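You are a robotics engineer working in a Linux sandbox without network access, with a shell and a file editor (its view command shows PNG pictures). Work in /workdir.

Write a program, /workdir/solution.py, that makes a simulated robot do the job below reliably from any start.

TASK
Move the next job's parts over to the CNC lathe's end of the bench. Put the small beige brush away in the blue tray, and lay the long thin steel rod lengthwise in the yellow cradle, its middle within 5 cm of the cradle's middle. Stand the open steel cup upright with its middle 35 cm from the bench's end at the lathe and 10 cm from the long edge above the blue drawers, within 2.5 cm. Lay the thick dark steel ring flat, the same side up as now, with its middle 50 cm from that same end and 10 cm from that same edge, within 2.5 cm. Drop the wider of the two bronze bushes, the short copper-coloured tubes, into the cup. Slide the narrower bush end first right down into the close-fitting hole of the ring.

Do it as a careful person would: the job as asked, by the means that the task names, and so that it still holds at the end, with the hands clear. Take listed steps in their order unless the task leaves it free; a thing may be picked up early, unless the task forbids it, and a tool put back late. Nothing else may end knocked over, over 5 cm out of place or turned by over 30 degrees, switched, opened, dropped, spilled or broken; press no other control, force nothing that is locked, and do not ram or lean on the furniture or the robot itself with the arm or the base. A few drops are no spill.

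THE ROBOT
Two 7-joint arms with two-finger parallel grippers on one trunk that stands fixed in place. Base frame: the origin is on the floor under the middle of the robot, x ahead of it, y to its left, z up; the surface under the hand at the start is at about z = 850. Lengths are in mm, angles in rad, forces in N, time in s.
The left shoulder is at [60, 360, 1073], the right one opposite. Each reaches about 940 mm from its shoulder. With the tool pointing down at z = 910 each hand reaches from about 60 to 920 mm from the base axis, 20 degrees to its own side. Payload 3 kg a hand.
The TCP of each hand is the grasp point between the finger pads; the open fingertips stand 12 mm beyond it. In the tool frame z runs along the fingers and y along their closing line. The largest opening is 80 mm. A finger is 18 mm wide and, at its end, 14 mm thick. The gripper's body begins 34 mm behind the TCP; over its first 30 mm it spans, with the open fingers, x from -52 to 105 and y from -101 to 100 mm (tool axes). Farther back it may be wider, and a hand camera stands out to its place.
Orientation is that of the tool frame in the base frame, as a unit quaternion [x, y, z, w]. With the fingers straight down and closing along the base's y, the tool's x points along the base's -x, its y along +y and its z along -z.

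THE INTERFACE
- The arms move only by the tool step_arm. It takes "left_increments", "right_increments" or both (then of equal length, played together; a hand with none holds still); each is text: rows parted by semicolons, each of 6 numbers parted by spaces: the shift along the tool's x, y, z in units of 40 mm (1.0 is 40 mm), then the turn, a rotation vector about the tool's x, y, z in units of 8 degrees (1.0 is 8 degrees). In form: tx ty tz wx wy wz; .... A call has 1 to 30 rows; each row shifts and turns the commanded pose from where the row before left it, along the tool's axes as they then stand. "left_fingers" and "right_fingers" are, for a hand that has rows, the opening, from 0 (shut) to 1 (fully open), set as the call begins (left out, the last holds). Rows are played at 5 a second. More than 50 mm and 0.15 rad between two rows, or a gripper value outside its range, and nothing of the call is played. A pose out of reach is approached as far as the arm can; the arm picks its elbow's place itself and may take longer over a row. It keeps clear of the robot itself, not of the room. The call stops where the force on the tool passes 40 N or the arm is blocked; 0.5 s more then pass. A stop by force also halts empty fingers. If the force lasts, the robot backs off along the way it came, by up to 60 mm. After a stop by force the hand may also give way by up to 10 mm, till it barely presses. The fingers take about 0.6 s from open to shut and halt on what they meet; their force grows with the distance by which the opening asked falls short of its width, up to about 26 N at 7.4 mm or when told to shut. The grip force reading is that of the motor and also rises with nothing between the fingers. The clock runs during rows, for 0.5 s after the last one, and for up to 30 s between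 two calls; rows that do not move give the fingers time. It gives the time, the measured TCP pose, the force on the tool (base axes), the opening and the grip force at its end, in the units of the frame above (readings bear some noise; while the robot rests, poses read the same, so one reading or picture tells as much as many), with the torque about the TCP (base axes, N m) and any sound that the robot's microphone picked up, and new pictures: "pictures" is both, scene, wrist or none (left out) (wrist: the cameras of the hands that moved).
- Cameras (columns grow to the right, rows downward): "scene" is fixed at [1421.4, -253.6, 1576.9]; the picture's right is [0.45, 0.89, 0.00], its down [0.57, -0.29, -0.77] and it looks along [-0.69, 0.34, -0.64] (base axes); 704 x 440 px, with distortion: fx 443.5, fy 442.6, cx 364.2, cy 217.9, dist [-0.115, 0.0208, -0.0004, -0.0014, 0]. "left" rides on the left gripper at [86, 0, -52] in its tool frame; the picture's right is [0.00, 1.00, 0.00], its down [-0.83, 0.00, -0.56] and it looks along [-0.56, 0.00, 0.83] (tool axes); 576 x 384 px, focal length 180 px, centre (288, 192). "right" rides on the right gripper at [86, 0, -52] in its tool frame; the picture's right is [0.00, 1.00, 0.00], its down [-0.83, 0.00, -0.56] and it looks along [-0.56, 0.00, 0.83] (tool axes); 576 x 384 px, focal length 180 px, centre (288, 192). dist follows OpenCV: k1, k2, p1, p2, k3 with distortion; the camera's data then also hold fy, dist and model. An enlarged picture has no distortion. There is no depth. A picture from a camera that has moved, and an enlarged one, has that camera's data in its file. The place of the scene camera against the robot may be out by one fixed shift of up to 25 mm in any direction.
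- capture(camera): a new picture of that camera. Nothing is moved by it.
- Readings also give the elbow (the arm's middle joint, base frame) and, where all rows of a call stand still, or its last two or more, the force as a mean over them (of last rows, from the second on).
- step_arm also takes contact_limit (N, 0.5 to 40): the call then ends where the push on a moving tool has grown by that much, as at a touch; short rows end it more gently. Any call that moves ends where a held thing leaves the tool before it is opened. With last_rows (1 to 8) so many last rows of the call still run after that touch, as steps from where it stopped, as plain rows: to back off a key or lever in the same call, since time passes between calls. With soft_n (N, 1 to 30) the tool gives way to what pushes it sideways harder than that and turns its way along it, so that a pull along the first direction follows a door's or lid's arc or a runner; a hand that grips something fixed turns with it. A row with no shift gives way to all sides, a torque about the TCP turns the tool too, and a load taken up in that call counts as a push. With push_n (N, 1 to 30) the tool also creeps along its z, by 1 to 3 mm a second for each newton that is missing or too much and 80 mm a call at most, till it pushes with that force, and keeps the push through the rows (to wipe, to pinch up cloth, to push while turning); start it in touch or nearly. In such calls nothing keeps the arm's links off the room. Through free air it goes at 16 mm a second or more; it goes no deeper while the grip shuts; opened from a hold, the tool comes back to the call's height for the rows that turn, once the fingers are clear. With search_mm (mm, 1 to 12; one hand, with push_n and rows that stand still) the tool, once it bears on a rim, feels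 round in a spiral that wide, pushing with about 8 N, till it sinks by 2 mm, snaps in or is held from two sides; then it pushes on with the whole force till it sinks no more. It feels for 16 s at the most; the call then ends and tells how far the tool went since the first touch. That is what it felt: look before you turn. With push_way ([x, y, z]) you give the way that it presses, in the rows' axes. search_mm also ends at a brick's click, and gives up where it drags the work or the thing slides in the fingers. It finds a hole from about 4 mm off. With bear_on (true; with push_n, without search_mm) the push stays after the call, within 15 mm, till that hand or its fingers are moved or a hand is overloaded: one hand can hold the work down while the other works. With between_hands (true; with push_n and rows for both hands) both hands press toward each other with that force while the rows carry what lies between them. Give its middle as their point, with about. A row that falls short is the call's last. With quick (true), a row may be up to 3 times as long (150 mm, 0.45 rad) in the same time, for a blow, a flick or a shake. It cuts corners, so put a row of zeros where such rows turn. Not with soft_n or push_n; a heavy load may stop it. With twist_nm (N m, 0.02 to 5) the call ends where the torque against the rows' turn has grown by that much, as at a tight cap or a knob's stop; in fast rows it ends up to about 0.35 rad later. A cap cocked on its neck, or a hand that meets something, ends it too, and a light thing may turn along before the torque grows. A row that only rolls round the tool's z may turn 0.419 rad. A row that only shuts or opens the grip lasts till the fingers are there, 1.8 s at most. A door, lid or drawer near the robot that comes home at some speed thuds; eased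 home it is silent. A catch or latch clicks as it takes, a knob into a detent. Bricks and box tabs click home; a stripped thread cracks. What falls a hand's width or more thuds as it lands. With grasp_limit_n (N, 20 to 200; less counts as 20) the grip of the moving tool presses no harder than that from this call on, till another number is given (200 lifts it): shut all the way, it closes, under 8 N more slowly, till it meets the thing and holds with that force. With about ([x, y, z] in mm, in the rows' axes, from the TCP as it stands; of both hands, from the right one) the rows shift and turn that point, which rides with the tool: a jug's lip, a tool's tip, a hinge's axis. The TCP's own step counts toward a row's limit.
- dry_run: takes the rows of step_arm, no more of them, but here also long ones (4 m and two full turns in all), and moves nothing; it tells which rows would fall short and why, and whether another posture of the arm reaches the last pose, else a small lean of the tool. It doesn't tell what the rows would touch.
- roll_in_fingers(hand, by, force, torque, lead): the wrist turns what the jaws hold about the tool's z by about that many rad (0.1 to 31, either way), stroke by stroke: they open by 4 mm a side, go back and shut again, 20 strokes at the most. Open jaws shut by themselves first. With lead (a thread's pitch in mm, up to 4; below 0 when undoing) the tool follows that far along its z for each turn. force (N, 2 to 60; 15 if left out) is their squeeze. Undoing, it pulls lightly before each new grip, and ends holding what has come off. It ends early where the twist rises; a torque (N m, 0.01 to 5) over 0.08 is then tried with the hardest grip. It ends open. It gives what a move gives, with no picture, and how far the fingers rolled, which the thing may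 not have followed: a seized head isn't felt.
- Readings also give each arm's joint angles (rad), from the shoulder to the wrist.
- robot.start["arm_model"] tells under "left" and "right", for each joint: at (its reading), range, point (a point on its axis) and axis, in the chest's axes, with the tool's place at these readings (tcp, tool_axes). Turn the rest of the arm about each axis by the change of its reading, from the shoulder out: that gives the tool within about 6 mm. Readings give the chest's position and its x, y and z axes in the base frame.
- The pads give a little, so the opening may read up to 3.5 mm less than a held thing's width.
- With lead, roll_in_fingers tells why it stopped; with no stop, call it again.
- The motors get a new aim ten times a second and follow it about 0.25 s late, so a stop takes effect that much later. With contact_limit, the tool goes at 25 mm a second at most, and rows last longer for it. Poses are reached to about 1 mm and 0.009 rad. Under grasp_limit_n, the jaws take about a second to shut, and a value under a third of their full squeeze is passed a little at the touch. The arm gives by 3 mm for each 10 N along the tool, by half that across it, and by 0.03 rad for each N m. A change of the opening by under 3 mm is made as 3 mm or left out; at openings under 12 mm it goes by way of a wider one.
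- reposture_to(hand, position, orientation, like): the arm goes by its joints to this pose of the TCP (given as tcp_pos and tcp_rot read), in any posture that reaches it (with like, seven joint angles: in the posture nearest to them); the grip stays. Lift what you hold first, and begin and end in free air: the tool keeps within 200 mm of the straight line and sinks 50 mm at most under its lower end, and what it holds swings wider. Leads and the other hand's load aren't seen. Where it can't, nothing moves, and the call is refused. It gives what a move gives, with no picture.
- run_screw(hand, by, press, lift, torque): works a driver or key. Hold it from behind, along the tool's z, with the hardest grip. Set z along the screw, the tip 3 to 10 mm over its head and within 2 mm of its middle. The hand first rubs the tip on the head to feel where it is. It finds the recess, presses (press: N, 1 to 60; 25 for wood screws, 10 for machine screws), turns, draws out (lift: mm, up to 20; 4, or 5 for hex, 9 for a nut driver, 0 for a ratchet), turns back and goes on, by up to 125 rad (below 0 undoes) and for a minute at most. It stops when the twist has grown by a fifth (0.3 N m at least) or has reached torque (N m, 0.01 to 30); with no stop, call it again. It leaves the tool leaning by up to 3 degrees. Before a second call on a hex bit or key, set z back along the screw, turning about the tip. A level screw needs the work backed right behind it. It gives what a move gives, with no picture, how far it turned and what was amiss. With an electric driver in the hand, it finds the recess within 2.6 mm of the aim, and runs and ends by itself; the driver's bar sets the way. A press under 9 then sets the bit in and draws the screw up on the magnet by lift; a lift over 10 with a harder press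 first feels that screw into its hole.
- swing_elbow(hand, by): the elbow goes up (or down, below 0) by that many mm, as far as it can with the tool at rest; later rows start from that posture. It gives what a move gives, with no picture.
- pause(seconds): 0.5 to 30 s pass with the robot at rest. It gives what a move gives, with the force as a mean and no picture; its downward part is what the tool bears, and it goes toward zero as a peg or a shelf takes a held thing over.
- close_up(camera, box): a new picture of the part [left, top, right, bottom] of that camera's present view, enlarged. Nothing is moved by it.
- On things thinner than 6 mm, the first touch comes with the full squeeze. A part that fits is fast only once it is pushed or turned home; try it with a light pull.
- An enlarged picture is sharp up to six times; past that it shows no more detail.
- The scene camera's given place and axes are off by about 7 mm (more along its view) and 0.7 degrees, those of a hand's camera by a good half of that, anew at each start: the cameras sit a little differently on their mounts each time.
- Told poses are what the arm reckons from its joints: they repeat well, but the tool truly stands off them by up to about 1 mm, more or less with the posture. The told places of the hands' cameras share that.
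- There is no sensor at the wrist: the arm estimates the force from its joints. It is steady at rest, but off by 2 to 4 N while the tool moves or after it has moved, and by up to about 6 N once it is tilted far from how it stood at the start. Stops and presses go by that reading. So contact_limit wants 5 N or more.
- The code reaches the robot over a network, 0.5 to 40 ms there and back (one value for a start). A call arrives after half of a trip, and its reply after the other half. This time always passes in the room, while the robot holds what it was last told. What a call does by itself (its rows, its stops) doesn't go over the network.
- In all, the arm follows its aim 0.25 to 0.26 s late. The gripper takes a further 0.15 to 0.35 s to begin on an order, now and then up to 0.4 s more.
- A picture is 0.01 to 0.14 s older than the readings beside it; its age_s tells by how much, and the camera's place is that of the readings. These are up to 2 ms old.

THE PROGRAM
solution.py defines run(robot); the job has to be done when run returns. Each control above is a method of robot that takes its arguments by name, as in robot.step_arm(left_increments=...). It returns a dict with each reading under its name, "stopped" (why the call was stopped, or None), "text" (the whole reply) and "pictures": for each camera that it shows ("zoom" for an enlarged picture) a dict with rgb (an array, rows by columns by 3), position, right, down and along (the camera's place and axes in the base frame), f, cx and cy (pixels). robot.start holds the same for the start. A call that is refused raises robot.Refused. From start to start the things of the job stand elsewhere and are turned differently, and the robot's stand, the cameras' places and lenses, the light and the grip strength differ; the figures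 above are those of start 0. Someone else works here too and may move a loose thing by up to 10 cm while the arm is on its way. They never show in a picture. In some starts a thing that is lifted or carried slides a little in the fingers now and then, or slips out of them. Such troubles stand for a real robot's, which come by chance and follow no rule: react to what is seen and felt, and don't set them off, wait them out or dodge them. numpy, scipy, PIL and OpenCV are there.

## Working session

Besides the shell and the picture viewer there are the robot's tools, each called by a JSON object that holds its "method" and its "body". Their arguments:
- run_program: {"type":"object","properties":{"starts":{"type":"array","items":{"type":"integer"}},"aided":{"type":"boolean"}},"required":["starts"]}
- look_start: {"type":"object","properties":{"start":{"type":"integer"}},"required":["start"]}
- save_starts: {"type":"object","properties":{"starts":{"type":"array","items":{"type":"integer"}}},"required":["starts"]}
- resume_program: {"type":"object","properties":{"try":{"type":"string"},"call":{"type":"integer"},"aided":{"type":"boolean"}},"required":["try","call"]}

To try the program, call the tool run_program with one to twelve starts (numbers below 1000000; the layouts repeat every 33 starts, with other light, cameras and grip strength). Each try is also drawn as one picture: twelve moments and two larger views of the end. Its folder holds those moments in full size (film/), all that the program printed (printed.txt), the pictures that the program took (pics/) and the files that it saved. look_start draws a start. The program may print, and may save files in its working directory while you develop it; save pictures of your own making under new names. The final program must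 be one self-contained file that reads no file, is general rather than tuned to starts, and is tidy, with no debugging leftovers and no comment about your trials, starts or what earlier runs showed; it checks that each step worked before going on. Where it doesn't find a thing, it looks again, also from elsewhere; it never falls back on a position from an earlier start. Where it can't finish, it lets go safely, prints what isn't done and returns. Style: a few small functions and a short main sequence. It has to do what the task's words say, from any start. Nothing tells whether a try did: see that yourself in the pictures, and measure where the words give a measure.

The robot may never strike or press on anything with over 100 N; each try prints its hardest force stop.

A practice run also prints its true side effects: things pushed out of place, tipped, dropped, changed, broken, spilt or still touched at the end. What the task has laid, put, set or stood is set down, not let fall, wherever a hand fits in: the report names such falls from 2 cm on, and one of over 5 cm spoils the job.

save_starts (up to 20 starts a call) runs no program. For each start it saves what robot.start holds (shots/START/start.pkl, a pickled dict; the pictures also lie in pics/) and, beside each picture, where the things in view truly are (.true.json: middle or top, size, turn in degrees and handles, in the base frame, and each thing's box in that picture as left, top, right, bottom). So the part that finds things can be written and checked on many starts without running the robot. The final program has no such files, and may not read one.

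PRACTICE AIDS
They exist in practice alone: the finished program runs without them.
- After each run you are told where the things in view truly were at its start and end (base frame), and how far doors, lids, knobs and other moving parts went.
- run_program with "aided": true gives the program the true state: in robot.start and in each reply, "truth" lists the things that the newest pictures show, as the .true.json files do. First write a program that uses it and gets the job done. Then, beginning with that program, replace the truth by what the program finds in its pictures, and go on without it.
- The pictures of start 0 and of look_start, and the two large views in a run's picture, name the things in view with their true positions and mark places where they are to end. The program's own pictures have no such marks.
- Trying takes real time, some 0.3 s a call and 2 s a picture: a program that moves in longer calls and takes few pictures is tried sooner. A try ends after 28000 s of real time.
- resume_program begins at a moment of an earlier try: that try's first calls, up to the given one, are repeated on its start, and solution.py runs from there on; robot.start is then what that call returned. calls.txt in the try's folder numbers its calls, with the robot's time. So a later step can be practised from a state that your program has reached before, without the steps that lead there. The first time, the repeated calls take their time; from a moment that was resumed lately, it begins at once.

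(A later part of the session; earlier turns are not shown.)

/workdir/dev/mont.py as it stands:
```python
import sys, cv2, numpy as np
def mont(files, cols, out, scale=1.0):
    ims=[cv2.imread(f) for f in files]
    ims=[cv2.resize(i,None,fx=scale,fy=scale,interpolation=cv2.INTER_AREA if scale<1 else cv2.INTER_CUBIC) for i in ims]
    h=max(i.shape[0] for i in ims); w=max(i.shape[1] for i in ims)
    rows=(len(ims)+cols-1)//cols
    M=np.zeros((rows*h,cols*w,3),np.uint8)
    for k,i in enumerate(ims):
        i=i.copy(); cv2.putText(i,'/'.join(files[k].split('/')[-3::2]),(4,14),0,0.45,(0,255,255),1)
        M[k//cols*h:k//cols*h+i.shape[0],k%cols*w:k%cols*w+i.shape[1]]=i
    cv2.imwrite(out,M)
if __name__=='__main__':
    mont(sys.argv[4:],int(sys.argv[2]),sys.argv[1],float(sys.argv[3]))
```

View /workdir/dev/m1.png

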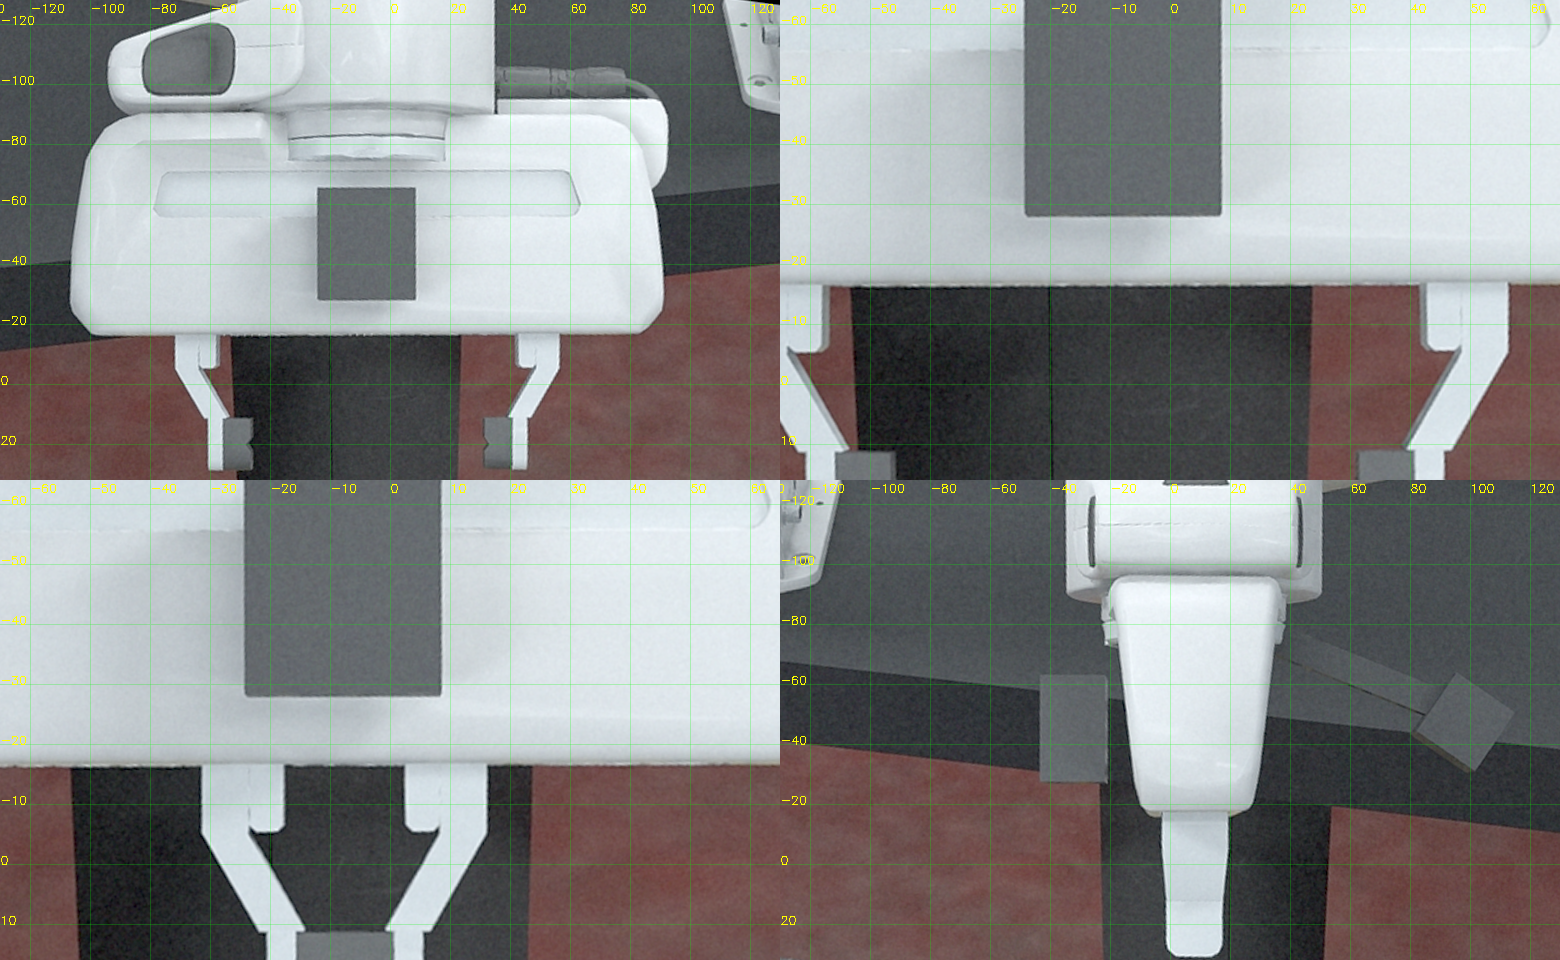

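```bash
cd /workdir; cat > dev/base2.py <<'E'
import numpy as np, cv2, pickle
from scipy.spatial.transform import Rotation as Rot
DOWN = Rot.from_euler('y', np.pi)
def rotation(pose):
    pose = np.asarray(pose, float); zero = 0*pose[..., 0]
    lean = Rot.from_rotvec(np.stack([pose[..., 5], -pose[..., 4], zero], -1))
    return lean * Rot.from_rotvec(np.stack([zero, zero, pose[..., 3]], -1)) * DOWN
class Arm:
    def __init__(s, robot, name):
        s.robot, s.name = robot, name; s.pose=np.zeros(6); s.take(robot.start, 0)
    def take(s, r, yaw):
        s.r = r; R = Rot.from_quat(r[s.name+'_tcp_rot']); z = R.apply([0,0,1])
        h=np.hypot(*z[:2]); lean = z[:2]*(np.arctan2(h,-z[2])/h if h>1e-9 else 1)
        d=(rotation([0,0,0,yaw,*lean]).inv()*R).as_rotvec()[2]
        s.pose=np.r_[r[s.name+'_tcp_pos'], yaw-d, lean]
    def call(s, rows, yaw=None, fingers=None, tag='', **kw):
        a={s.name+'_increments': ';'.join(' '.join('%.5f'%v for v in r) for r in rows)}
        if fingers is not None: a[s.name+'_fingers']=fingers/80
        s.take(s.robot.step_arm(**a, **kw), s.pose[3] if yaw is None else yaw)
        print(tag, s.name, s.pose[:3], np.degrees(s.pose[3:]).round(2),'F',s.r[s.name+'_ft_force'],'M',s.r[s.name+'_moment'],'w',s.r[s.name+'_grip_width'],s.r[s.name+'_gripper_force'],s.r['stopped'], 't',s.r['t'])
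        return s.r
    def go(s, pose, step=40, **kw):
        pose=np.array(list(pose)+[0]*(6-len(pose)),float); d=pose-s.pose
        n=int(np.ceil(1.5*max(np.linalg.norm(d[:3])/step, np.linalg.norm(d[3:])/0.14)))+1
        t=np.linspace(0,1,n+1); P=s.pose+d*(t*t*(3-2*t))[:,None]; R=rotation(P)
        rows=np.c_[R[:-1].inv().apply(np.diff(P[:,:3],axis=0))/40, np.degrees((R[:-1].inv()*R[1:]).as_rotvec())/8]
        rows=np.r_[rows,np.zeros((1,6))]
        for i in range(0,len(rows),30):
            r=s.call(rows[i:i+30],P[min(i+30,n),3],tag='go%s'%pose[:3].round(1),**kw)
            if r['stopped']: break
        return r
    def grip(s,w,**kw): return s.call(np.zeros((4,6)),fingers=w,tag='grip',**kw)
def truth(r,n):
    for t in r['truth']:
        if t['name']==n: return t
def show(r,n):
    t=truth(r,n); print('   TRUE',n,t and (t['centre'],t['yaw'],t['tilt']))
def project(c, P):
    d=np.asarray(P,float)-c['position']; z=d@c['along']; x=d@c['right']/z; y=d@c['down']/z
    if 'dist' in c:
        k1,k2,p1,p2,k3=c['dist']; r2=x*x+y*y; g=1+k1*r2+k2*r2*r2+k3*r2**3
        x,y=x*g+2*p1*x*y+p2*(r2+2*x*x), y*g+p1*(r2+2*y*y)+2*p2*x*y
    return np.stack([c['f']*x+c['cx'], c.get('fy',c['f'])*y+c['cy']],-1)
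E
cat dev/base2.py > solution.py; cat >> solution.py <<'E'
def run(robot):
    R=Arm(robot,'right'); L=Arm(robot,'left')
    L.go([450,500,1150,0])
    def pick(n,off,z,yaw,w):
        for k in range(2):
            c=truth(robot.capture(camera='scene'),n)['centre']; x,y=c[0]+off[0],c[1]+off[1]
            R.go([x,y,970,yaw],fingers=w)
        R.go([x,y,z+35,yaw]); r=R.go([x,y,z,yaw],step=5,contact_limit=8); show(r,n)
        r=R.grip(0); show(r,n)
        r=R.go([x,y,z+80,yaw],step=15); show(r,n)
        robot.close_up(camera='right',box=[144,150,432,342]); show(robot.capture(camera='scene'),n)
    def place(n,x,y,z,yaw,w):
        r=R.go([x,y,z+80,yaw],step=25); show(r,n)
        r=R.go([x,y,z+15,yaw],step=15)
        r=R.go([x,y,z-3,yaw],step=3,contact_limit=6); show(r,n); print(r['text'].split('chest axes')[-1])
        r=R.grip(w); show(r,n)
        r=R.go([x,y,z+80,yaw],step=15); show(r,n)
    pick('steel housing',(0,0),890,np.pi/2,80); place('steel housing',622,-300,890,0,80)
    pick('ring gauge',(0,26.6),870,0,39); place('ring gauge',622,-150+26.6,870,0,39)
    pick('large bronze bush',(0,0),880,np.pi/2,60)
    c=truth(R.r,'steel housing')['centre']
    R.go([c[0],c[1],960,0],step=25); R.go([c[0],c[1],925,0],step=4,contact_limit=6); r=R.grip(55); print(r['text'].split('chest axes')[-1]); show(r,'large bronze bush'); R.go([c[0],c[1],980,0])
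    pick('small bronze bush',(0,0),885,0,55)
    c=truth(R.r,'ring gauge')['centre']
    R.go([c[0],c[1],960,0],step=25);R.go([c[0],c[1],915,0],step=15);r=R.go([c[0],c[1],915,0]); show(r,'small bronze bush')
    robot.close_up(camera='right',box=[144,120,432,312]); robot.capture(camera='scene')
    r=R.go([c[0],c[1],888,0],step=2,contact_limit=6); show(r,'small bronze bush');show(r,'ring gauge')
    if r['stopped']:
        r=R.call(np.zeros((5,6)),push_n=10,search_mm=4); print(r['text']); show(r,'small bronze bush');show(r,'ring gauge')
    r=R.grip(55); show(r,'small bronze bush');R.go([c[0],c[1],980,0],pictures='wrist')
E
```

```text
(no output)
```

{"method": "run_program", "body": {"starts": [1], "aided": true}}

```text
start 1: the program ran to its end; ended at 113 s after 65 calls; force stops 1, the hardest at 40 N; side effects: none; picture: runs/004_start1/film.png
truly, at the start (base frame, mm): small hand brush middle [790.0, -250.0, 877.0], turned 0.0 degrees; bush tray top [847.0, 39.0, 854.0], turned -169.0 degrees; long drift middle [680.0, 359.0, 858.0], turned 120.0 degrees; yellow cradle seat top [790.0, -250.0, 877.0], turned -90.0 degrees; steel housing middle [593.0, -34.0, 880.0], turned 121.0 degrees; bench front strip top [645.0, 50.0, 850.0], turned -90.0 degrees; ring gauge middle [593.0, -174.0, 862.0], turned 34.0 degrees; large bronze bush middle [598.0, 181.0, 867.0], turned 81.0 degrees; small bronze bush middle [580.0, 110.0, 867.0], turned -90.0 degrees; ring gauge bore top [593.0, -174.0, 850.0], turned 34.0 degrees; lathe emergency stop middle [440.0, -645.0, 1205.0], slid to 0.0 (shut 0.0, open 7.0); work light switch middle [610.0, -657.0, 1208.0], turned to 30.0 degrees (shut -30.0, open 30.0); yellow cradle middle [790.0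, -250.0, 881.0], turned -90.0 degrees; spindle jog button middle [500.0, -662.0, 1078.0], slid to -0.0 (shut 0.0, open 4.0); turret index button middle [600.0, -662.0, 1078.0], slid to -0.0 (shut 0.0, open 4.0); left bench drawer middle [697.0, 367.0, 734.0], slid to 0.0 (shut 0.0, open 400.0)
truly, at the end (base frame, mm): small hand brush middle [790.0, -250.0, 877.0], turned 0.0 degrees; bush tray top [847.0, 39.0, 854.0], turned -169.0 degrees; long drift middle [680.0, 359.0, 858.0], turned 120.0 degrees; yellow cradle seat top [790.0, -250.0, 877.0], turned -90.0 degrees; steel housing middle [623.0, -300.0, 880.0], turned 32.0 degrees; bench front strip top [645.0, 50.0, 850.0], turned -90.0 degrees; ring gauge middle [623.0, -150.0, 862.0], turned 35.0 degrees; large bronze bush middle [623.0, -301.0, 875.0], turned -9.0 degrees; small bronze bush middle [623.0, -149.0, 867.0], turned -90.0 degrees; ring gauge bore top [623.0, -150.0, 850.0], turned 35.0 degrees; yellow cradle middle [790.0, -250.0, 881.0], turned -90.0 degrees; right bench drawer middle [697.0, -267.0, 734.0], slid to 0.0 (shut 0.0, open 400.0); blue bush tray middle [847.0, 39.0, 865.0], turned -169.0 degrees
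truly, parts that move: lathe emergency stop slides from 0 (shut) to 7 (open) mm: 0 at the start, 0 to 0 on the way, 0 at the end; work light switch turns from -30 (shut) to 30 (open) degrees: 30 at the start, 30 to 30 on the way, 30 at the end; spindle jog button slides from 0 (shut) to 4 (open) mm: -0 at the start, -0 to -0 on the way, -0 at the end; turret index button slides from 0 (shut) to 4 (open) mm: -0 at the start, -0 to -0 on the way, -0 at the end; left bench drawer slides from 0 (shut) to 400 (open) mm: 0 at the start, 0 to 0 on the way, 0 at the end; lube button slides from 0 (shut) to 4 (open) mm: -0 at the start, -0 to -0 on the way, -0 at the end; right bench drawer slides from 0 (shut) to 400 (open) mm: 0 at the start, 0 to 0 on the way, 0 at the end; chuck button slides from 0 (shut) to 4 (open) mm: -0 at the start, -0 to -0 on the way, -0 at the end
0.25] w 31.7 32.9 None t 103.2
go[ 623. -150.  915.] right [ 622.8 -149.8  914.9] [-0.23 -0.46  0.  ] F [-0.5, 0.5, 0.3] M [0.0, -0.14, 0.1] w 31.7 32.8 None t 104.3
   TRUE small bronze bush ([623.0, -150.0, 897.0], -90.0, 0)
go[ 623. -150.  888.] right [ 622.9 -149.3  909.5] [-0.23 -0.12 -0.46] F [-0.7, 0.8, 0.5] M [0.01, -0.13, 0.21] w 31.7 33.2 stopped in row 10 (right hand): the force on the tool changed by as much as was asked; the commanded pose now lies on the row's line, as far along as the tool got t 106.8
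   TRUE small bronze bush ([623.0, -150.0, 892.0], -90.0, 1)
   TRUE ring gauge ([623.0, -150.0, 862.0], 35.0, 0)
 right [ 623.2 -149.3  887. ] [-0.11  0.    0.  ] F [-0.4, 1.0, 0.8] M [-0.18, -0.12, 0.37] w 31.7 32.8 stopped in row 5 (right hand): it sank and bears again, or is held from two sides; the commanded pose is now the measured one t 110.3
t: 110.3
left_tcp_pos: [450.2, 500.0, 1149.8]
left_tcp_rot: [0.0, 1.0, 0.0, 0.0]
left_ft_force: [-0.5, -1.2, -1.6]
left_mean force: [-0.59, -1.23, -1.86]
left_moment: [0.18, -0.04, 0.1]
left_grip_width: 80.0
left_gripper_force: 0.1
left_joint angles: [-0.087, -0.466, -0.218, 2.328, -0.103, 1.272, -0.253]
left_elbow: [-12.0, 372.1, 1391.0]
right_tcp_pos: [623.2, -149.3, 887.0]
right_tcp_rot: [0.001, 1.0, 0.0, 0.0]
right_ft_force: [-0.4, 1.0, 0.8]
right_mean force: [-2.1, 0.42, 4.28]
right_moment: [-0.18, -0.12, 0.37]
right_grip_width: 31.7
right_gripper_force: 32.8
right_joint angles: [0.244, 0.407, 0.117, 2.025, -0.07, 0.712, 0.407]
right_elbow: [251.8, -302.1, 1330.8]
right joints allow a turn about the tool's z of: [2.269, -4.538]
the right tool went since the first touch: [0.4, 0.1, -22.9]
chest position: [0.1, -0.1, 1073.0]
chest axes: [[1.0, 0.0, -0.0001], [0.0, 1.0, 0.0], [0.0001, 0.0, 1.0]]
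stopped in row 5 (right hand): it sank and bears again, or is held from two sides; the commanded pose is now the measured one
   TRUE small bronze bush ([623.0, -149.0, 869.0], -90.0, 1)
   TRUE ring gauge ([623.0, -149.0, 862.0], 35.0, 0)
grip right [ 623.2 -149.3  887.1] [-0.11  0.    0.  ] F [-0.4, 0.3, 1.0] M [-0.09, -0.17, 0.21] w 54.7 0.1 stopped in row 1 (right hand): the force on the tool passed its limit at 40 N (the readings are from after the stop); the commanded pose is now the measured one t 111.3
   TRUE small bronze bush ([623.0, -149.0, 867.0], -90.0, 0)
go[ 623. -150.  980.] right [ 623.  -149.6  980.3] [-0.11  0.    0.  ] F [-0.9, 1.1, 0.4] M [-0.02, -0.22, -0.19] w 54.7 0.0 None t 113.0
```

```bash
cd /workdir; cat runs/004_start1/printed.txt | cut -c1-200
```

```text
go[ 450.  500. 1150.] left [ 450.   500.1 1149.8] [0. 0. 0.] F [-0.6, 0.4, -0.7] M [0.12, -0.1, 0.19] w 80.0 0.0 None t 3.1
go[593. -34. 970.] right [592.9 -33.2 969.8] [90.16  0.16  0.  ] F [-0.6, 0.0, 0.4] M [0.0, -0.17, 0.03] w 80.0 0.2 None t 7.5
go[593. -34. 970.] right [593.5 -34.3 970.2] [90.    0.16  0.  ] F [-0.7, -0.2, 0.4] M [0.01, -0.09, 0.02] w 80.0 0.1 None t 8.6
go[593. -34. 925.] right [592.4 -34.2 924.7] [90.   -0.16 -0.16] F [0.8, 0.8, 0.3] M [-0.08, 0.09, 0.11] w 80.0 0.0 None t 9.9
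go[593. -34. 890.] right [593.5 -34.6 889.5] [90.   -0.16 -0.16] F [-1.0, 0.9, 2.0] M [-0.22, -0.14, 0.16] w 80.0 0.0 None t 13.0
   TRUE steel housing ([593.0, -34.0, 880.0], 121.0, 0)
grip right [593.3 -34.3 889.5] [ 8.968e+01 -8.000e-02  2.400e-01] F [-1.6, 0.7, 1.2] M [-0.15, -0.07, 0.05] w 69.8 33.3 None t 14.7
   TRUE steel housing ([594.0, -34.0, 880.0], 121.0, 0)
go[593. -34. 970.] right [593.2 -34.3 970.5] [90.16  0.   -0.16] F [-1.8, 0.1, -9.3] M [0.01, -0.17, -0.16] w 69.8 32.9 None t 17.4
   TRUE steel housing ([594.0, -34.0, 961.0], 121.0, 0)
   TRUE steel housing ([594.0, -34.0, 961.0], 121.0, 0)
go[ 622. -300.  970.] right [ 621.9 -299.4  969.7] [0.23 0.23 0.  ] F [-0.5, 0.0, -7.8] M [0.03, 0.04, 0.07] w 69.8 33.0 None t 21.8
   TRUE steel housing ([622.0, -300.0, 960.0], 31.0, 0)
go[ 622. -300.  905.] right [ 621.7 -300.3  904.9] [-0.34  0.11 -0.  ] F [-0.5, 0.7, -8.4] M [0.02, -0.05, 0.11] w 69.8 32.3 None t 24.1
go[ 622. -300.  887.] right [ 622.  -300.4  889.6] [ 0.34 -0.23 -0.12] F [-0.7, -0.1, -7.5] M [-0.03, -0.1, 0.12] w 69.8 32.6 stopped in row 11 (right hand): the force on the tool changed by as much a
   TRUE steel housing ([623.0, -300.0, 880.0], 32.0, 0)
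: [[1.0, 0.0, -0.0002], [0.0, 1.0, 0.0001], [0.0002, -0.0001, 1.0]]
stopped in row 11 (right hand): the force on the tool changed by as much as was asked; the commanded pose now lies on the row's line, as far along as the tool got
grip right [ 622.  -300.4  889.5] [ 0.34 -0.23 -0.12] F [-0.5, 0.1, 0.2] M [-0.03, -0.15, 0.11] w 80.0 0.2 None t 28.5
   TRUE steel housing ([623.0, -300.0, 880.0], 32.0, 0)
go[ 622. -300.  970.] right [ 622.1 -300.3  970.2] [-0.23 -0.11 -0.11] F [-0.1, 1.1, 0.4] M [-0.15, -0.13, -0.1] w 80.0 0.1 None t 31.2
   TRUE steel housing ([623.0, -300.0, 880.0], 32.0, 0)
go[ 593.  -147.4  970. ] right [ 592.9 -147.1  969.9] [ 0.23 -0.11 -0.11] F [0.1, 0.5, 0.2] M [-0.01, -0.16, 0.1] w 38.7 0.1 None t 33.3
go[ 593.  -147.4  970. ] right [ 592.9 -147.4  970. ] [0.23 0.34 0.23] F [-0.3, 0.2, 0.6] M [0.05, -0.21, 0.06] w 38.7 0.1 None t 34.4
go[ 593.  -147.4  905. ] right [ 593.1 -147.   905.2] [-0.34 -0.23 -0.11] F [-0.7, 0.4, 1.4] M [-0.05, -0.14, 0.25] w 38.7 0.1 None t 35.9
go[ 593.  -147.4  870. ] right [ 593.2 -147.1  869.7] [0.23 0.11 0.11] F [-0.9, 0.8, 0.1] M [-0.07, -0.17, 0.17] w 38.7 0.0 None t 39.0
   TRUE ring gauge ([593.0, -174.0, 862.0], 34.0, 0)
grip right [ 593.1 -147.2  869.9] [0.11 0.11 0.  ] F [-3.2, -0.7, 3.1] M [-0.48, -0.16, -0.06] w 26.2 33.2 None t 40.8
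   TRUE ring gauge ([594.0, -174.0, 862.0], 35.0, 0)
go[ 593.  -147.4  950. ] right [ 592.8 -147.7  950.2] [-0.34 -0.11  0.11] F [-1.6, 0.3, -8.2] M [0.18, -0.25, -0.08] w 26.2 33.1 None t 43.5
   TRUE ring gauge ([593.0, -174.0, 943.0], 34.0, 0)
   TRUE ring gauge ([593.0, -174.0, 943.0], 34.0, 0)
go[ 622.  -123.4  950. ] right [ 622.4 -123.1  949.6] [0.23 0.11 0.11] F [-1.5, 0.9, -8.0] M [0.04, -0.18, -0.02] w 26.2 32.8 None t 45.0
   TRUE ring gauge ([623.0, -150.0, 942.0], 35.0, 0)
go[ 622.  -123.4  885. ] right [ 622.  -123.5  885.6] [0.23 0.11 0.11] F [-1.5, 0.2, -6.9] M [0.22, -0.26, 0.07] w 26.2 32.8 None t 47.3
go[ 622.  -123.4  867. ] right [ 622.1 -122.9  869.9] [ 0.11  0.23 -0.23] F [-0.2, 0.6, -3.9] M [0.16, 0.03, 0.08] w 26.2 32.3 stopped in row 12 (right hand): the force on the tool changed by as much 
   TRUE ring gauge ([623.0, -150.0, 863.0], 35.0, 0)
: [[1.0, 0.0, -0.0001], [0.0, 1.0, 0.0001], [0.0001, -0.0001, 1.0]]
stopped in row 12 (right hand): the force on the tool changed by as much as was asked; the commanded pose now lies on the row's line, as far along as the tool got
grip right [ 622.1 -122.9  869.9] [ 0.11  0.23 -0.23] F [-1.1, 0.1, 1.1] M [-0.04, -0.2, 0.03] w 39.4 0.1 None t 51.6
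   TRUE ring gauge ([623.0, -150.0, 862.0], 35.0, 0)
go[ 622.  -123.4  950. ] right [ 622.8 -123.8  949.8] [ 0.23 -0.34  0.11] F [-0.1, 0.4, 0.0] M [-0.03, -0.16, -0.27] w 39.4 0.0 None t 54.4
   TRUE ring gauge ([623.0, -150.0, 862.0], 35.0, 0)
go[598. 181. 970.] right [598.5 181.1 970.1] [89.84  0.16 -0.16] F [-1.0, 0.9, 0.2] M [-0.04, -0.15, -0.01] w 60.5 0.1 None t 58.7
go[598. 181. 970.] right [598.4 181.4 969.9] [89.84  0.16 -0.16] F [-0.5, 1.1, 0.2] M [-0.01, -0.14, 0.02] w 60.5 0.1 None t 59.8
go[598. 181. 915.] right [597.4 180.5 914.8] [ 9.032e+01 -8.000e-02  2.400e-01] F [-0.7, 0.4, 1.1] M [-0.07, -0.22, 0.19] w 60.5 0.0 None t 61.3
go[598. 181. 880.] right [598.2 181.3 879.7] [89.84 -0.16  0.16] F [-0.5, 0.3, 1.1] M [-0.1, -0.12, 0.23] w 60.5 0.0 None t 64.4
   TRUE large bronze bush ([598.0, 181.0, 867.0], 81.0, 0)
grip right [598.3 181.3 879.9] [ 8.984e+01 -8.000e-02  2.400e-01] F [-0.7, 0.3, 1.1] M [-0.09, -0.18, 0.23] w 39.0 33.4 None t 66.1
   TRUE large bronze bush ([599.0, 181.0, 868.0], 81.0, 0)
go[598. 181. 960.] right [598.2 180.9 960.2] [ 8.984e+01  8.000e-02 -2.400e-01] F [-1.1, 1.4, -1.1] M [-0.1, -0.23, -0.2] w 39.0 32.9 None t 68.8
   TRUE large bronze bush ([598.0, 181.0, 948.0], 81.0, 0)
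   TRUE large bronze bush ([598.0, 181.0, 948.0], 81.0, 0)
go[ 623. -300.  960.] right [ 623.2 -299.2  959.4] [ 0.23 -0.    0.34] F [0.0, 1.1, -1.3] M [-0.2, 0.13, 0.0] w 39.0 33.4 None t 75.4
go[ 623. -300.  960.] right [ 623.2 -299.1  959.4] [ 0.23 -0.    0.34] F [0.0, 1.1, -1.2] M [-0.19, 0.13, 0.0] w 39.0 33.2 None t 76.1
go[ 623. -300.  925.] right [ 622.9 -300.3  924.7] [-0.23  0.23 -0.23] F [-0.2, -0.4, -0.2] M [0.03, -0.06, 0.14] w 39.0 33.0 None t 79.6
grip right [ 623.  -300.4  924.5] [-0.23 -0.12 -0.34] F [-0.2, 0.4, 1.7] M [-0.01, -0.04, 0.14] w 55.0 0.1 None t 81.5
: [[1.0, 0.0, 0.0], [0.0, 1.0, 0.0], [0.0, 0.0, 1.0]]
   TRUE large bronze bush ([623.0, -301.0, 875.0], -9.0, 0)
go[ 623. -300.  980.] right [ 623.5 -299.8  980.3] [0.23 0.   0.  ] F [0.0, 1.0, 0.0] M [-0.1, -0.04, 0.01] w 55.0 0.0 None t 83.0
go[580. 110. 970.] right [581.4 109.7 970.1] [-0.34  0.34 -0.  ] F [-1.0, 0.4, 1.2] M [0.01, -0.21, 0.01] w 55.0 0.0 None t 87.2
go[580. 110. 970.] right [579.5 109.8 970.2] [ 0.23 -0.23 -0.23] F [-1.5, 0.7, 0.8] M [0.07, -0.25, -0.03] w 55.0 0.0 None t 88.3
go[580. 110. 920.] right [580.1 110.2 919.8] [ 0.23 -0.12  0.46] F [-1.3, 0.6, 0.0] M [-0.08, -0.24, 0.2] w 55.0 0.1 None t 89.6
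go[580. 110. 885.] right [579.7 110.7 885. ] [-0.23  0.    0.11] F [0.1, 0.6, 1.6] M [-0.12, -0.12, 0.2] w 55.0 0.1 None t 92.7
   TRUE small bronze bush ([580.0, 110.0, 867.0], -90.0, 0)
grip right [579.8 110.6 885. ] [-0.23  0.11  0.11] F [0.1, 0.4, 1.6] M [-0.08, -0.14, 0.17] w 31.7 32.9 None t 94.4
   TRUE small bronze bush ([580.0, 111.0, 868.0], -90.0, 0)
go[580. 110. 965.] right [579.8 110.5 965. ] [-0.34 -0.12 -0.46] F [-1.5, 1.1, -1.3] M [-0.22, -0.12, 0.0] w 31.7 32.8 None t 97.1
   TRUE small bronze bush ([580.0, 110.0, 948.0], -90.0, 1)
   TRUE small bronze bush ([580.0, 110.0, 947.0], -90.0, 1)
go[ 623. -150.  960.] right [ 624.5 -150.9  959.7] [0.34 0.11 0.23] F [-0.8, 1.1, -1.2] M [-0.06, -0.04, 0.07] w 31.7 32.8 None t 101.2
go[ 623. -150.  915.] right [ 623.3 -149.5  914.6] [0.34 0.11 0.23] F [-0.7, 0.5, 0.4] M [-0.02, -0.16, 0.25] w 31.7 32.9 None t 103.2
go[ 623. -150.  915.] right [ 622.8 -149.8  914.9] [-0.23 -0.46  0.  ] F [-0.5, 0.5, 0.3] M [0.0, -0.14, 0.1] w 31.7 32.8 None t 104.3
   TRUE small bronze bush ([623.0, -150.0, 897.0], -90.0, 0)
go[ 623. -150.  888.] right [ 622.9 -149.3  909.5] [-0.23 -0.12 -0.46] F [-0.7, 0.8, 0.5] M [0.01, -0.13, 0.21] w 31.7 33.2 stopped in row 10 (right hand): the force on the tool changed by as much as 
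   TRUE small bronze bush ([623.0, -150.0, 892.0], -90.0, 1)
   TRUE ring gauge ([623.0, -150.0, 862.0], 35.0, 0)
 right [ 623.2 -149.3  887. ] [-0.11  0.    0.  ] F [-0.4, 1.0, 0.8] M [-0.18, -0.12, 0.37] w 31.7 32.8 stopped in row 5 (right hand): it sank and bears again, or is held from two sides; the commanded
t: 110.3
left_tcp_pos: [450.2, 500.0, 1149.8]
left_tcp_rot: [0.0, 1.0, 0.0, 0.0]
left_ft_force: [-0.5, -1.2, -1.6]
left_mean force: [-0.59, -1.23, -1.86]
left_moment: [0.18, -0.04, 0.1]
left_grip_width: 80.0
left_gripper_force: 0.1
left_joint angles: [-0.087, -0.466, -0.218, 2.328, -0.103, 1.272, -0.253]
left_elbow: [-12.0, 372.1, 1391.0]
right_tcp_pos: [623.2, -149.3, 887.0]
right_tcp_rot: [0.001, 1.0, 0.0, 0.0]
right_ft_force: [-0.4, 1.0, 0.8]
right_mean force: [-2.1, 0.42, 4.28]
right_moment: [-0.18, -0.12, 0.37]
right_grip_width: 31.7
right_gripper_force: 32.8
right_joint angles: [0.244, 0.407, 0.117, 2.025, -0.07, 0.712, 0.407]
right_elbow: [251.8, -302.1, 1330.8]
right joints allow a turn about the tool's z of: [2.269, -4.538]
the right tool went since the first touch: [0.4, 0.1, -22.9]
chest position: [0.1, -0.1, 1073.0]
chest axes: [[1.0, 0.0, -0.0001], [0.0, 1.0, 0.0], [0.0001, 0.0, 1.0]]
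stopped in row 5 (right hand): it sank and bears again, or is held from two sides; the commanded pose is now the measured one
   TRUE small bronze bush ([623.0, -149.0, 869.0], -90.0, 1)
   TRUE ring gauge ([623.0, -149.0, 862.0], 35.0, 0)
grip right [ 623.2 -149.3  887.1] [-0.11  0.    0.  ] F [-0.4, 0.3, 1.0] M [-0.09, -0.17, 0.21] w 54.7 0.1 stopped in row 1 (right hand): the force on the tool passed its limit at 40 N (the readings a
   TRUE small bronze bush ([623.0, -149.0, 867.0], -90.0, 0)
go[ 623. -150.  980.] right [ 623.  -149.6  980.3] [-0.11  0.    0.  ] F [-0.9, 1.1, 0.4] M [-0.02, -0.22, -0.19] w 54.7 0.0 None t 113.0
```

```bash
cd /workdir; P=runs/004_start1/pics; python3 dev/mont.py dev/m2.png 3 0.9 $P/*_zoom.png $P/065_right.png
```

```text
[ WARN:0@0.040] global loadsave.cpp:275 findDecoder imread_('runs/004_start1/pics/065_right.png'): can't open/read file: check file path/integrity
Traceback (most recent call last):
  File "/workdir/dev/mont.py", line 13, in <module>
    mont(sys.argv[4:],int(sys.argv[2]),sys.argv[1],float(sys.argv[3]))
    ~~~~^^^^^^^^^^^^^^^^^^^^^^^^^^^^^^^^^^^^^^^^^^^^^^^^^^^^^^^^^^^^^^
  File "/workdir/dev/mont.py", line 4, in mont
    ims=[cv2.resize(i,None,fx=scale,fy=scale,interpolation=cv2.INTER_AREA if scale<1 else cv2.INTER_CUBIC) for i in ims]
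         ~~~~~~~~~~^^^^^^^^^^^^^^^^^^^^^^^^^^^^^^^^^^^^^^^^^^^^^^^^^^^^^^^^^^^^^^^^^^^^^^^^^^^^^^^^^^^^^^^
cv2.error: OpenCV(4.12.0) /io/opencv/modules/imgproc/src/resize.cpp:4208: error: (-215:Assertion failed) !ssize.empty() in function 'resize'
```

View /workdir/dev/m2.png

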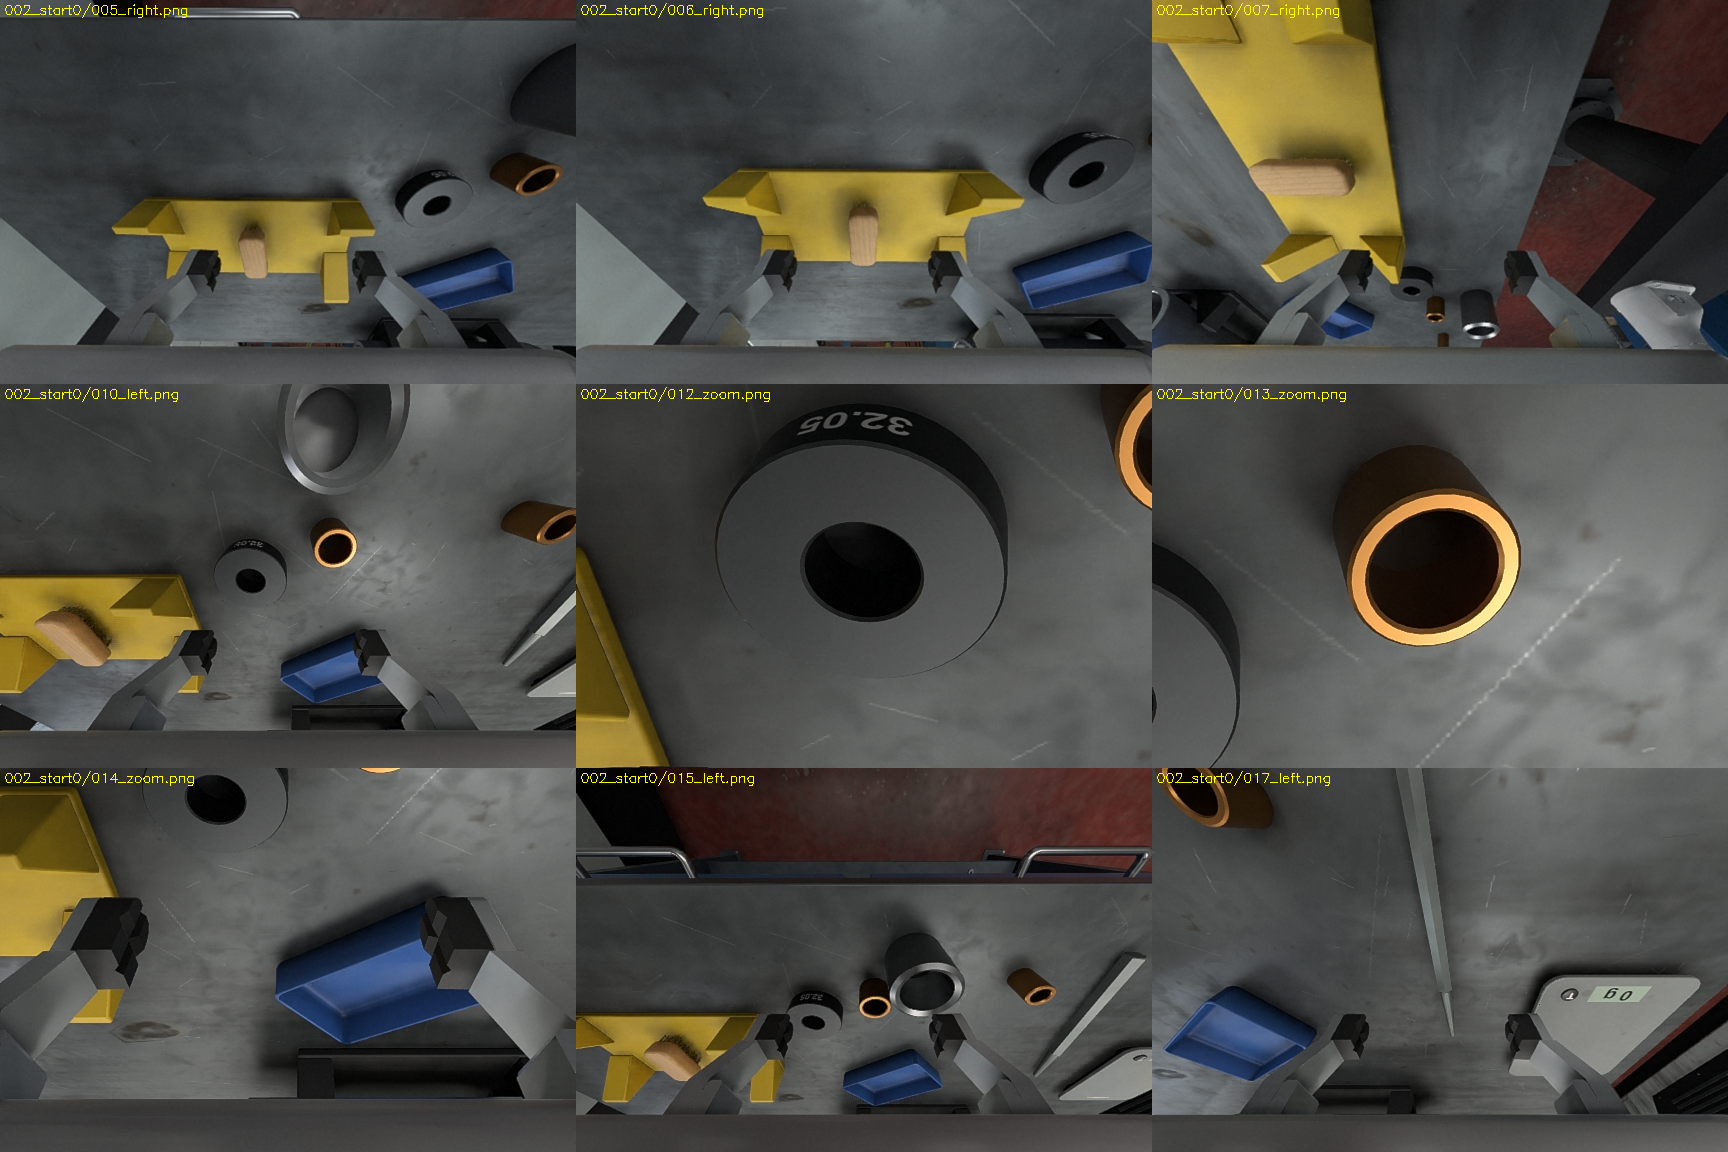

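```bash
cd /workdir; P=runs/004_start1/pics; python3 dev/mont.py dev/m2.png 3 0.8 $P/*_zoom.png $(ls $P/*_right.png | tail -1)
```

```text
(no output)
```

View /workdir/dev/m2.png

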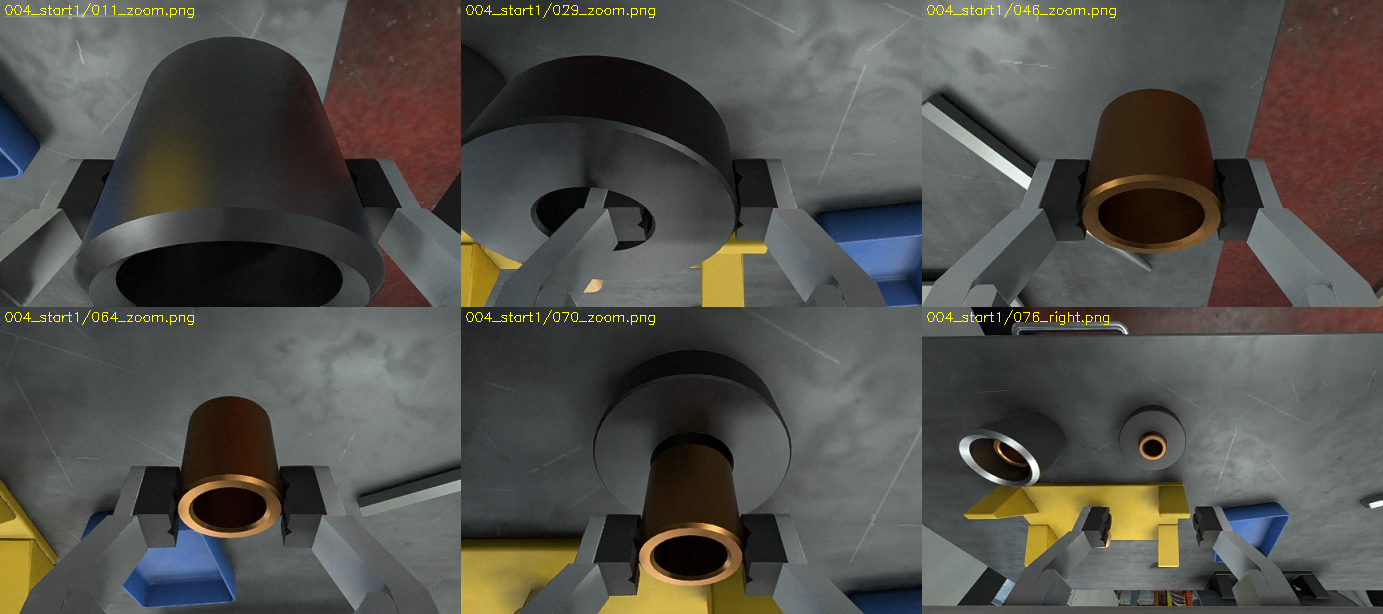

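```bash
cd /workdir; cat > dev/rect.py <<'E'
import json,sys; sys.path.insert(0,'dev')
from base2 import *
def load(p):
    c=json.load(open(p.replace('.png','.json')))
    for k in ('position','right','down','along'): c[k]=np.array(c[k])
    c['rgb']=cv2.imread(p)[...,::-1].copy(); return c
def rect(c,x,y,z,s,W,H,st,gamma=0.7):
    u,v=np.meshgrid(np.arange(W),np.arange(H))
    P=np.stack([x+(v-H/2)/s,y+(u-W/2)/s,z+0.*u],-1)
    uv=project(c,P).astype(np.float32)
    im=cv2.remap(c['rgb'],uv[...,0],uv[...,1],cv2.INTER_CUBIC)[...,::-1].copy()
    im=(255*(im/255.)**gamma).astype(np.uint8); o=im.copy()
    for g in range(-200,201,st):
        a=int(W/2+g*s); b=int(H/2+g*s)
        cv2.line(o,(a,0),(a,H),(0,255,0),1); cv2.line(o,(0,b),(W,b),(0,255,0),1)
    im=cv2.addWeighted(im,.8,o,.2,0)
    for g in range(-200,201,st):
        cv2.putText(im,str(g),(int(W/2+g*s),12),0,.35,(0,255,255)); cv2.putText(im,str(g),(0,int(H/2+g*s)),0,.35,(0,255,255))
    return im
if __name__=='__main__':
    P='runs/002_start0/pics/'
    a=rect(load(P+'003_zoom.png'),840,-150,860,2,720,440,20)
    b=rect(load(P+'003_zoom.png'),840,-150,912,2,720,440,20)
    c=rect(load(P+'012_zoom.png'),750,90,875,4.5,480,440,10)
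    d=rect(load(P+'013_zoom.png'),707,175,885,8,480,440,5)
    e=rect(load(P+'016_zoom.png'),657,221,910,4.5,480,440,10)
    cv2.imwrite('dev/m1.png',np.vstack([np.hstack([a,b]),np.hstack([c,d,e])]))
E
python3 dev/rect.py
```

```text
(no output)
```

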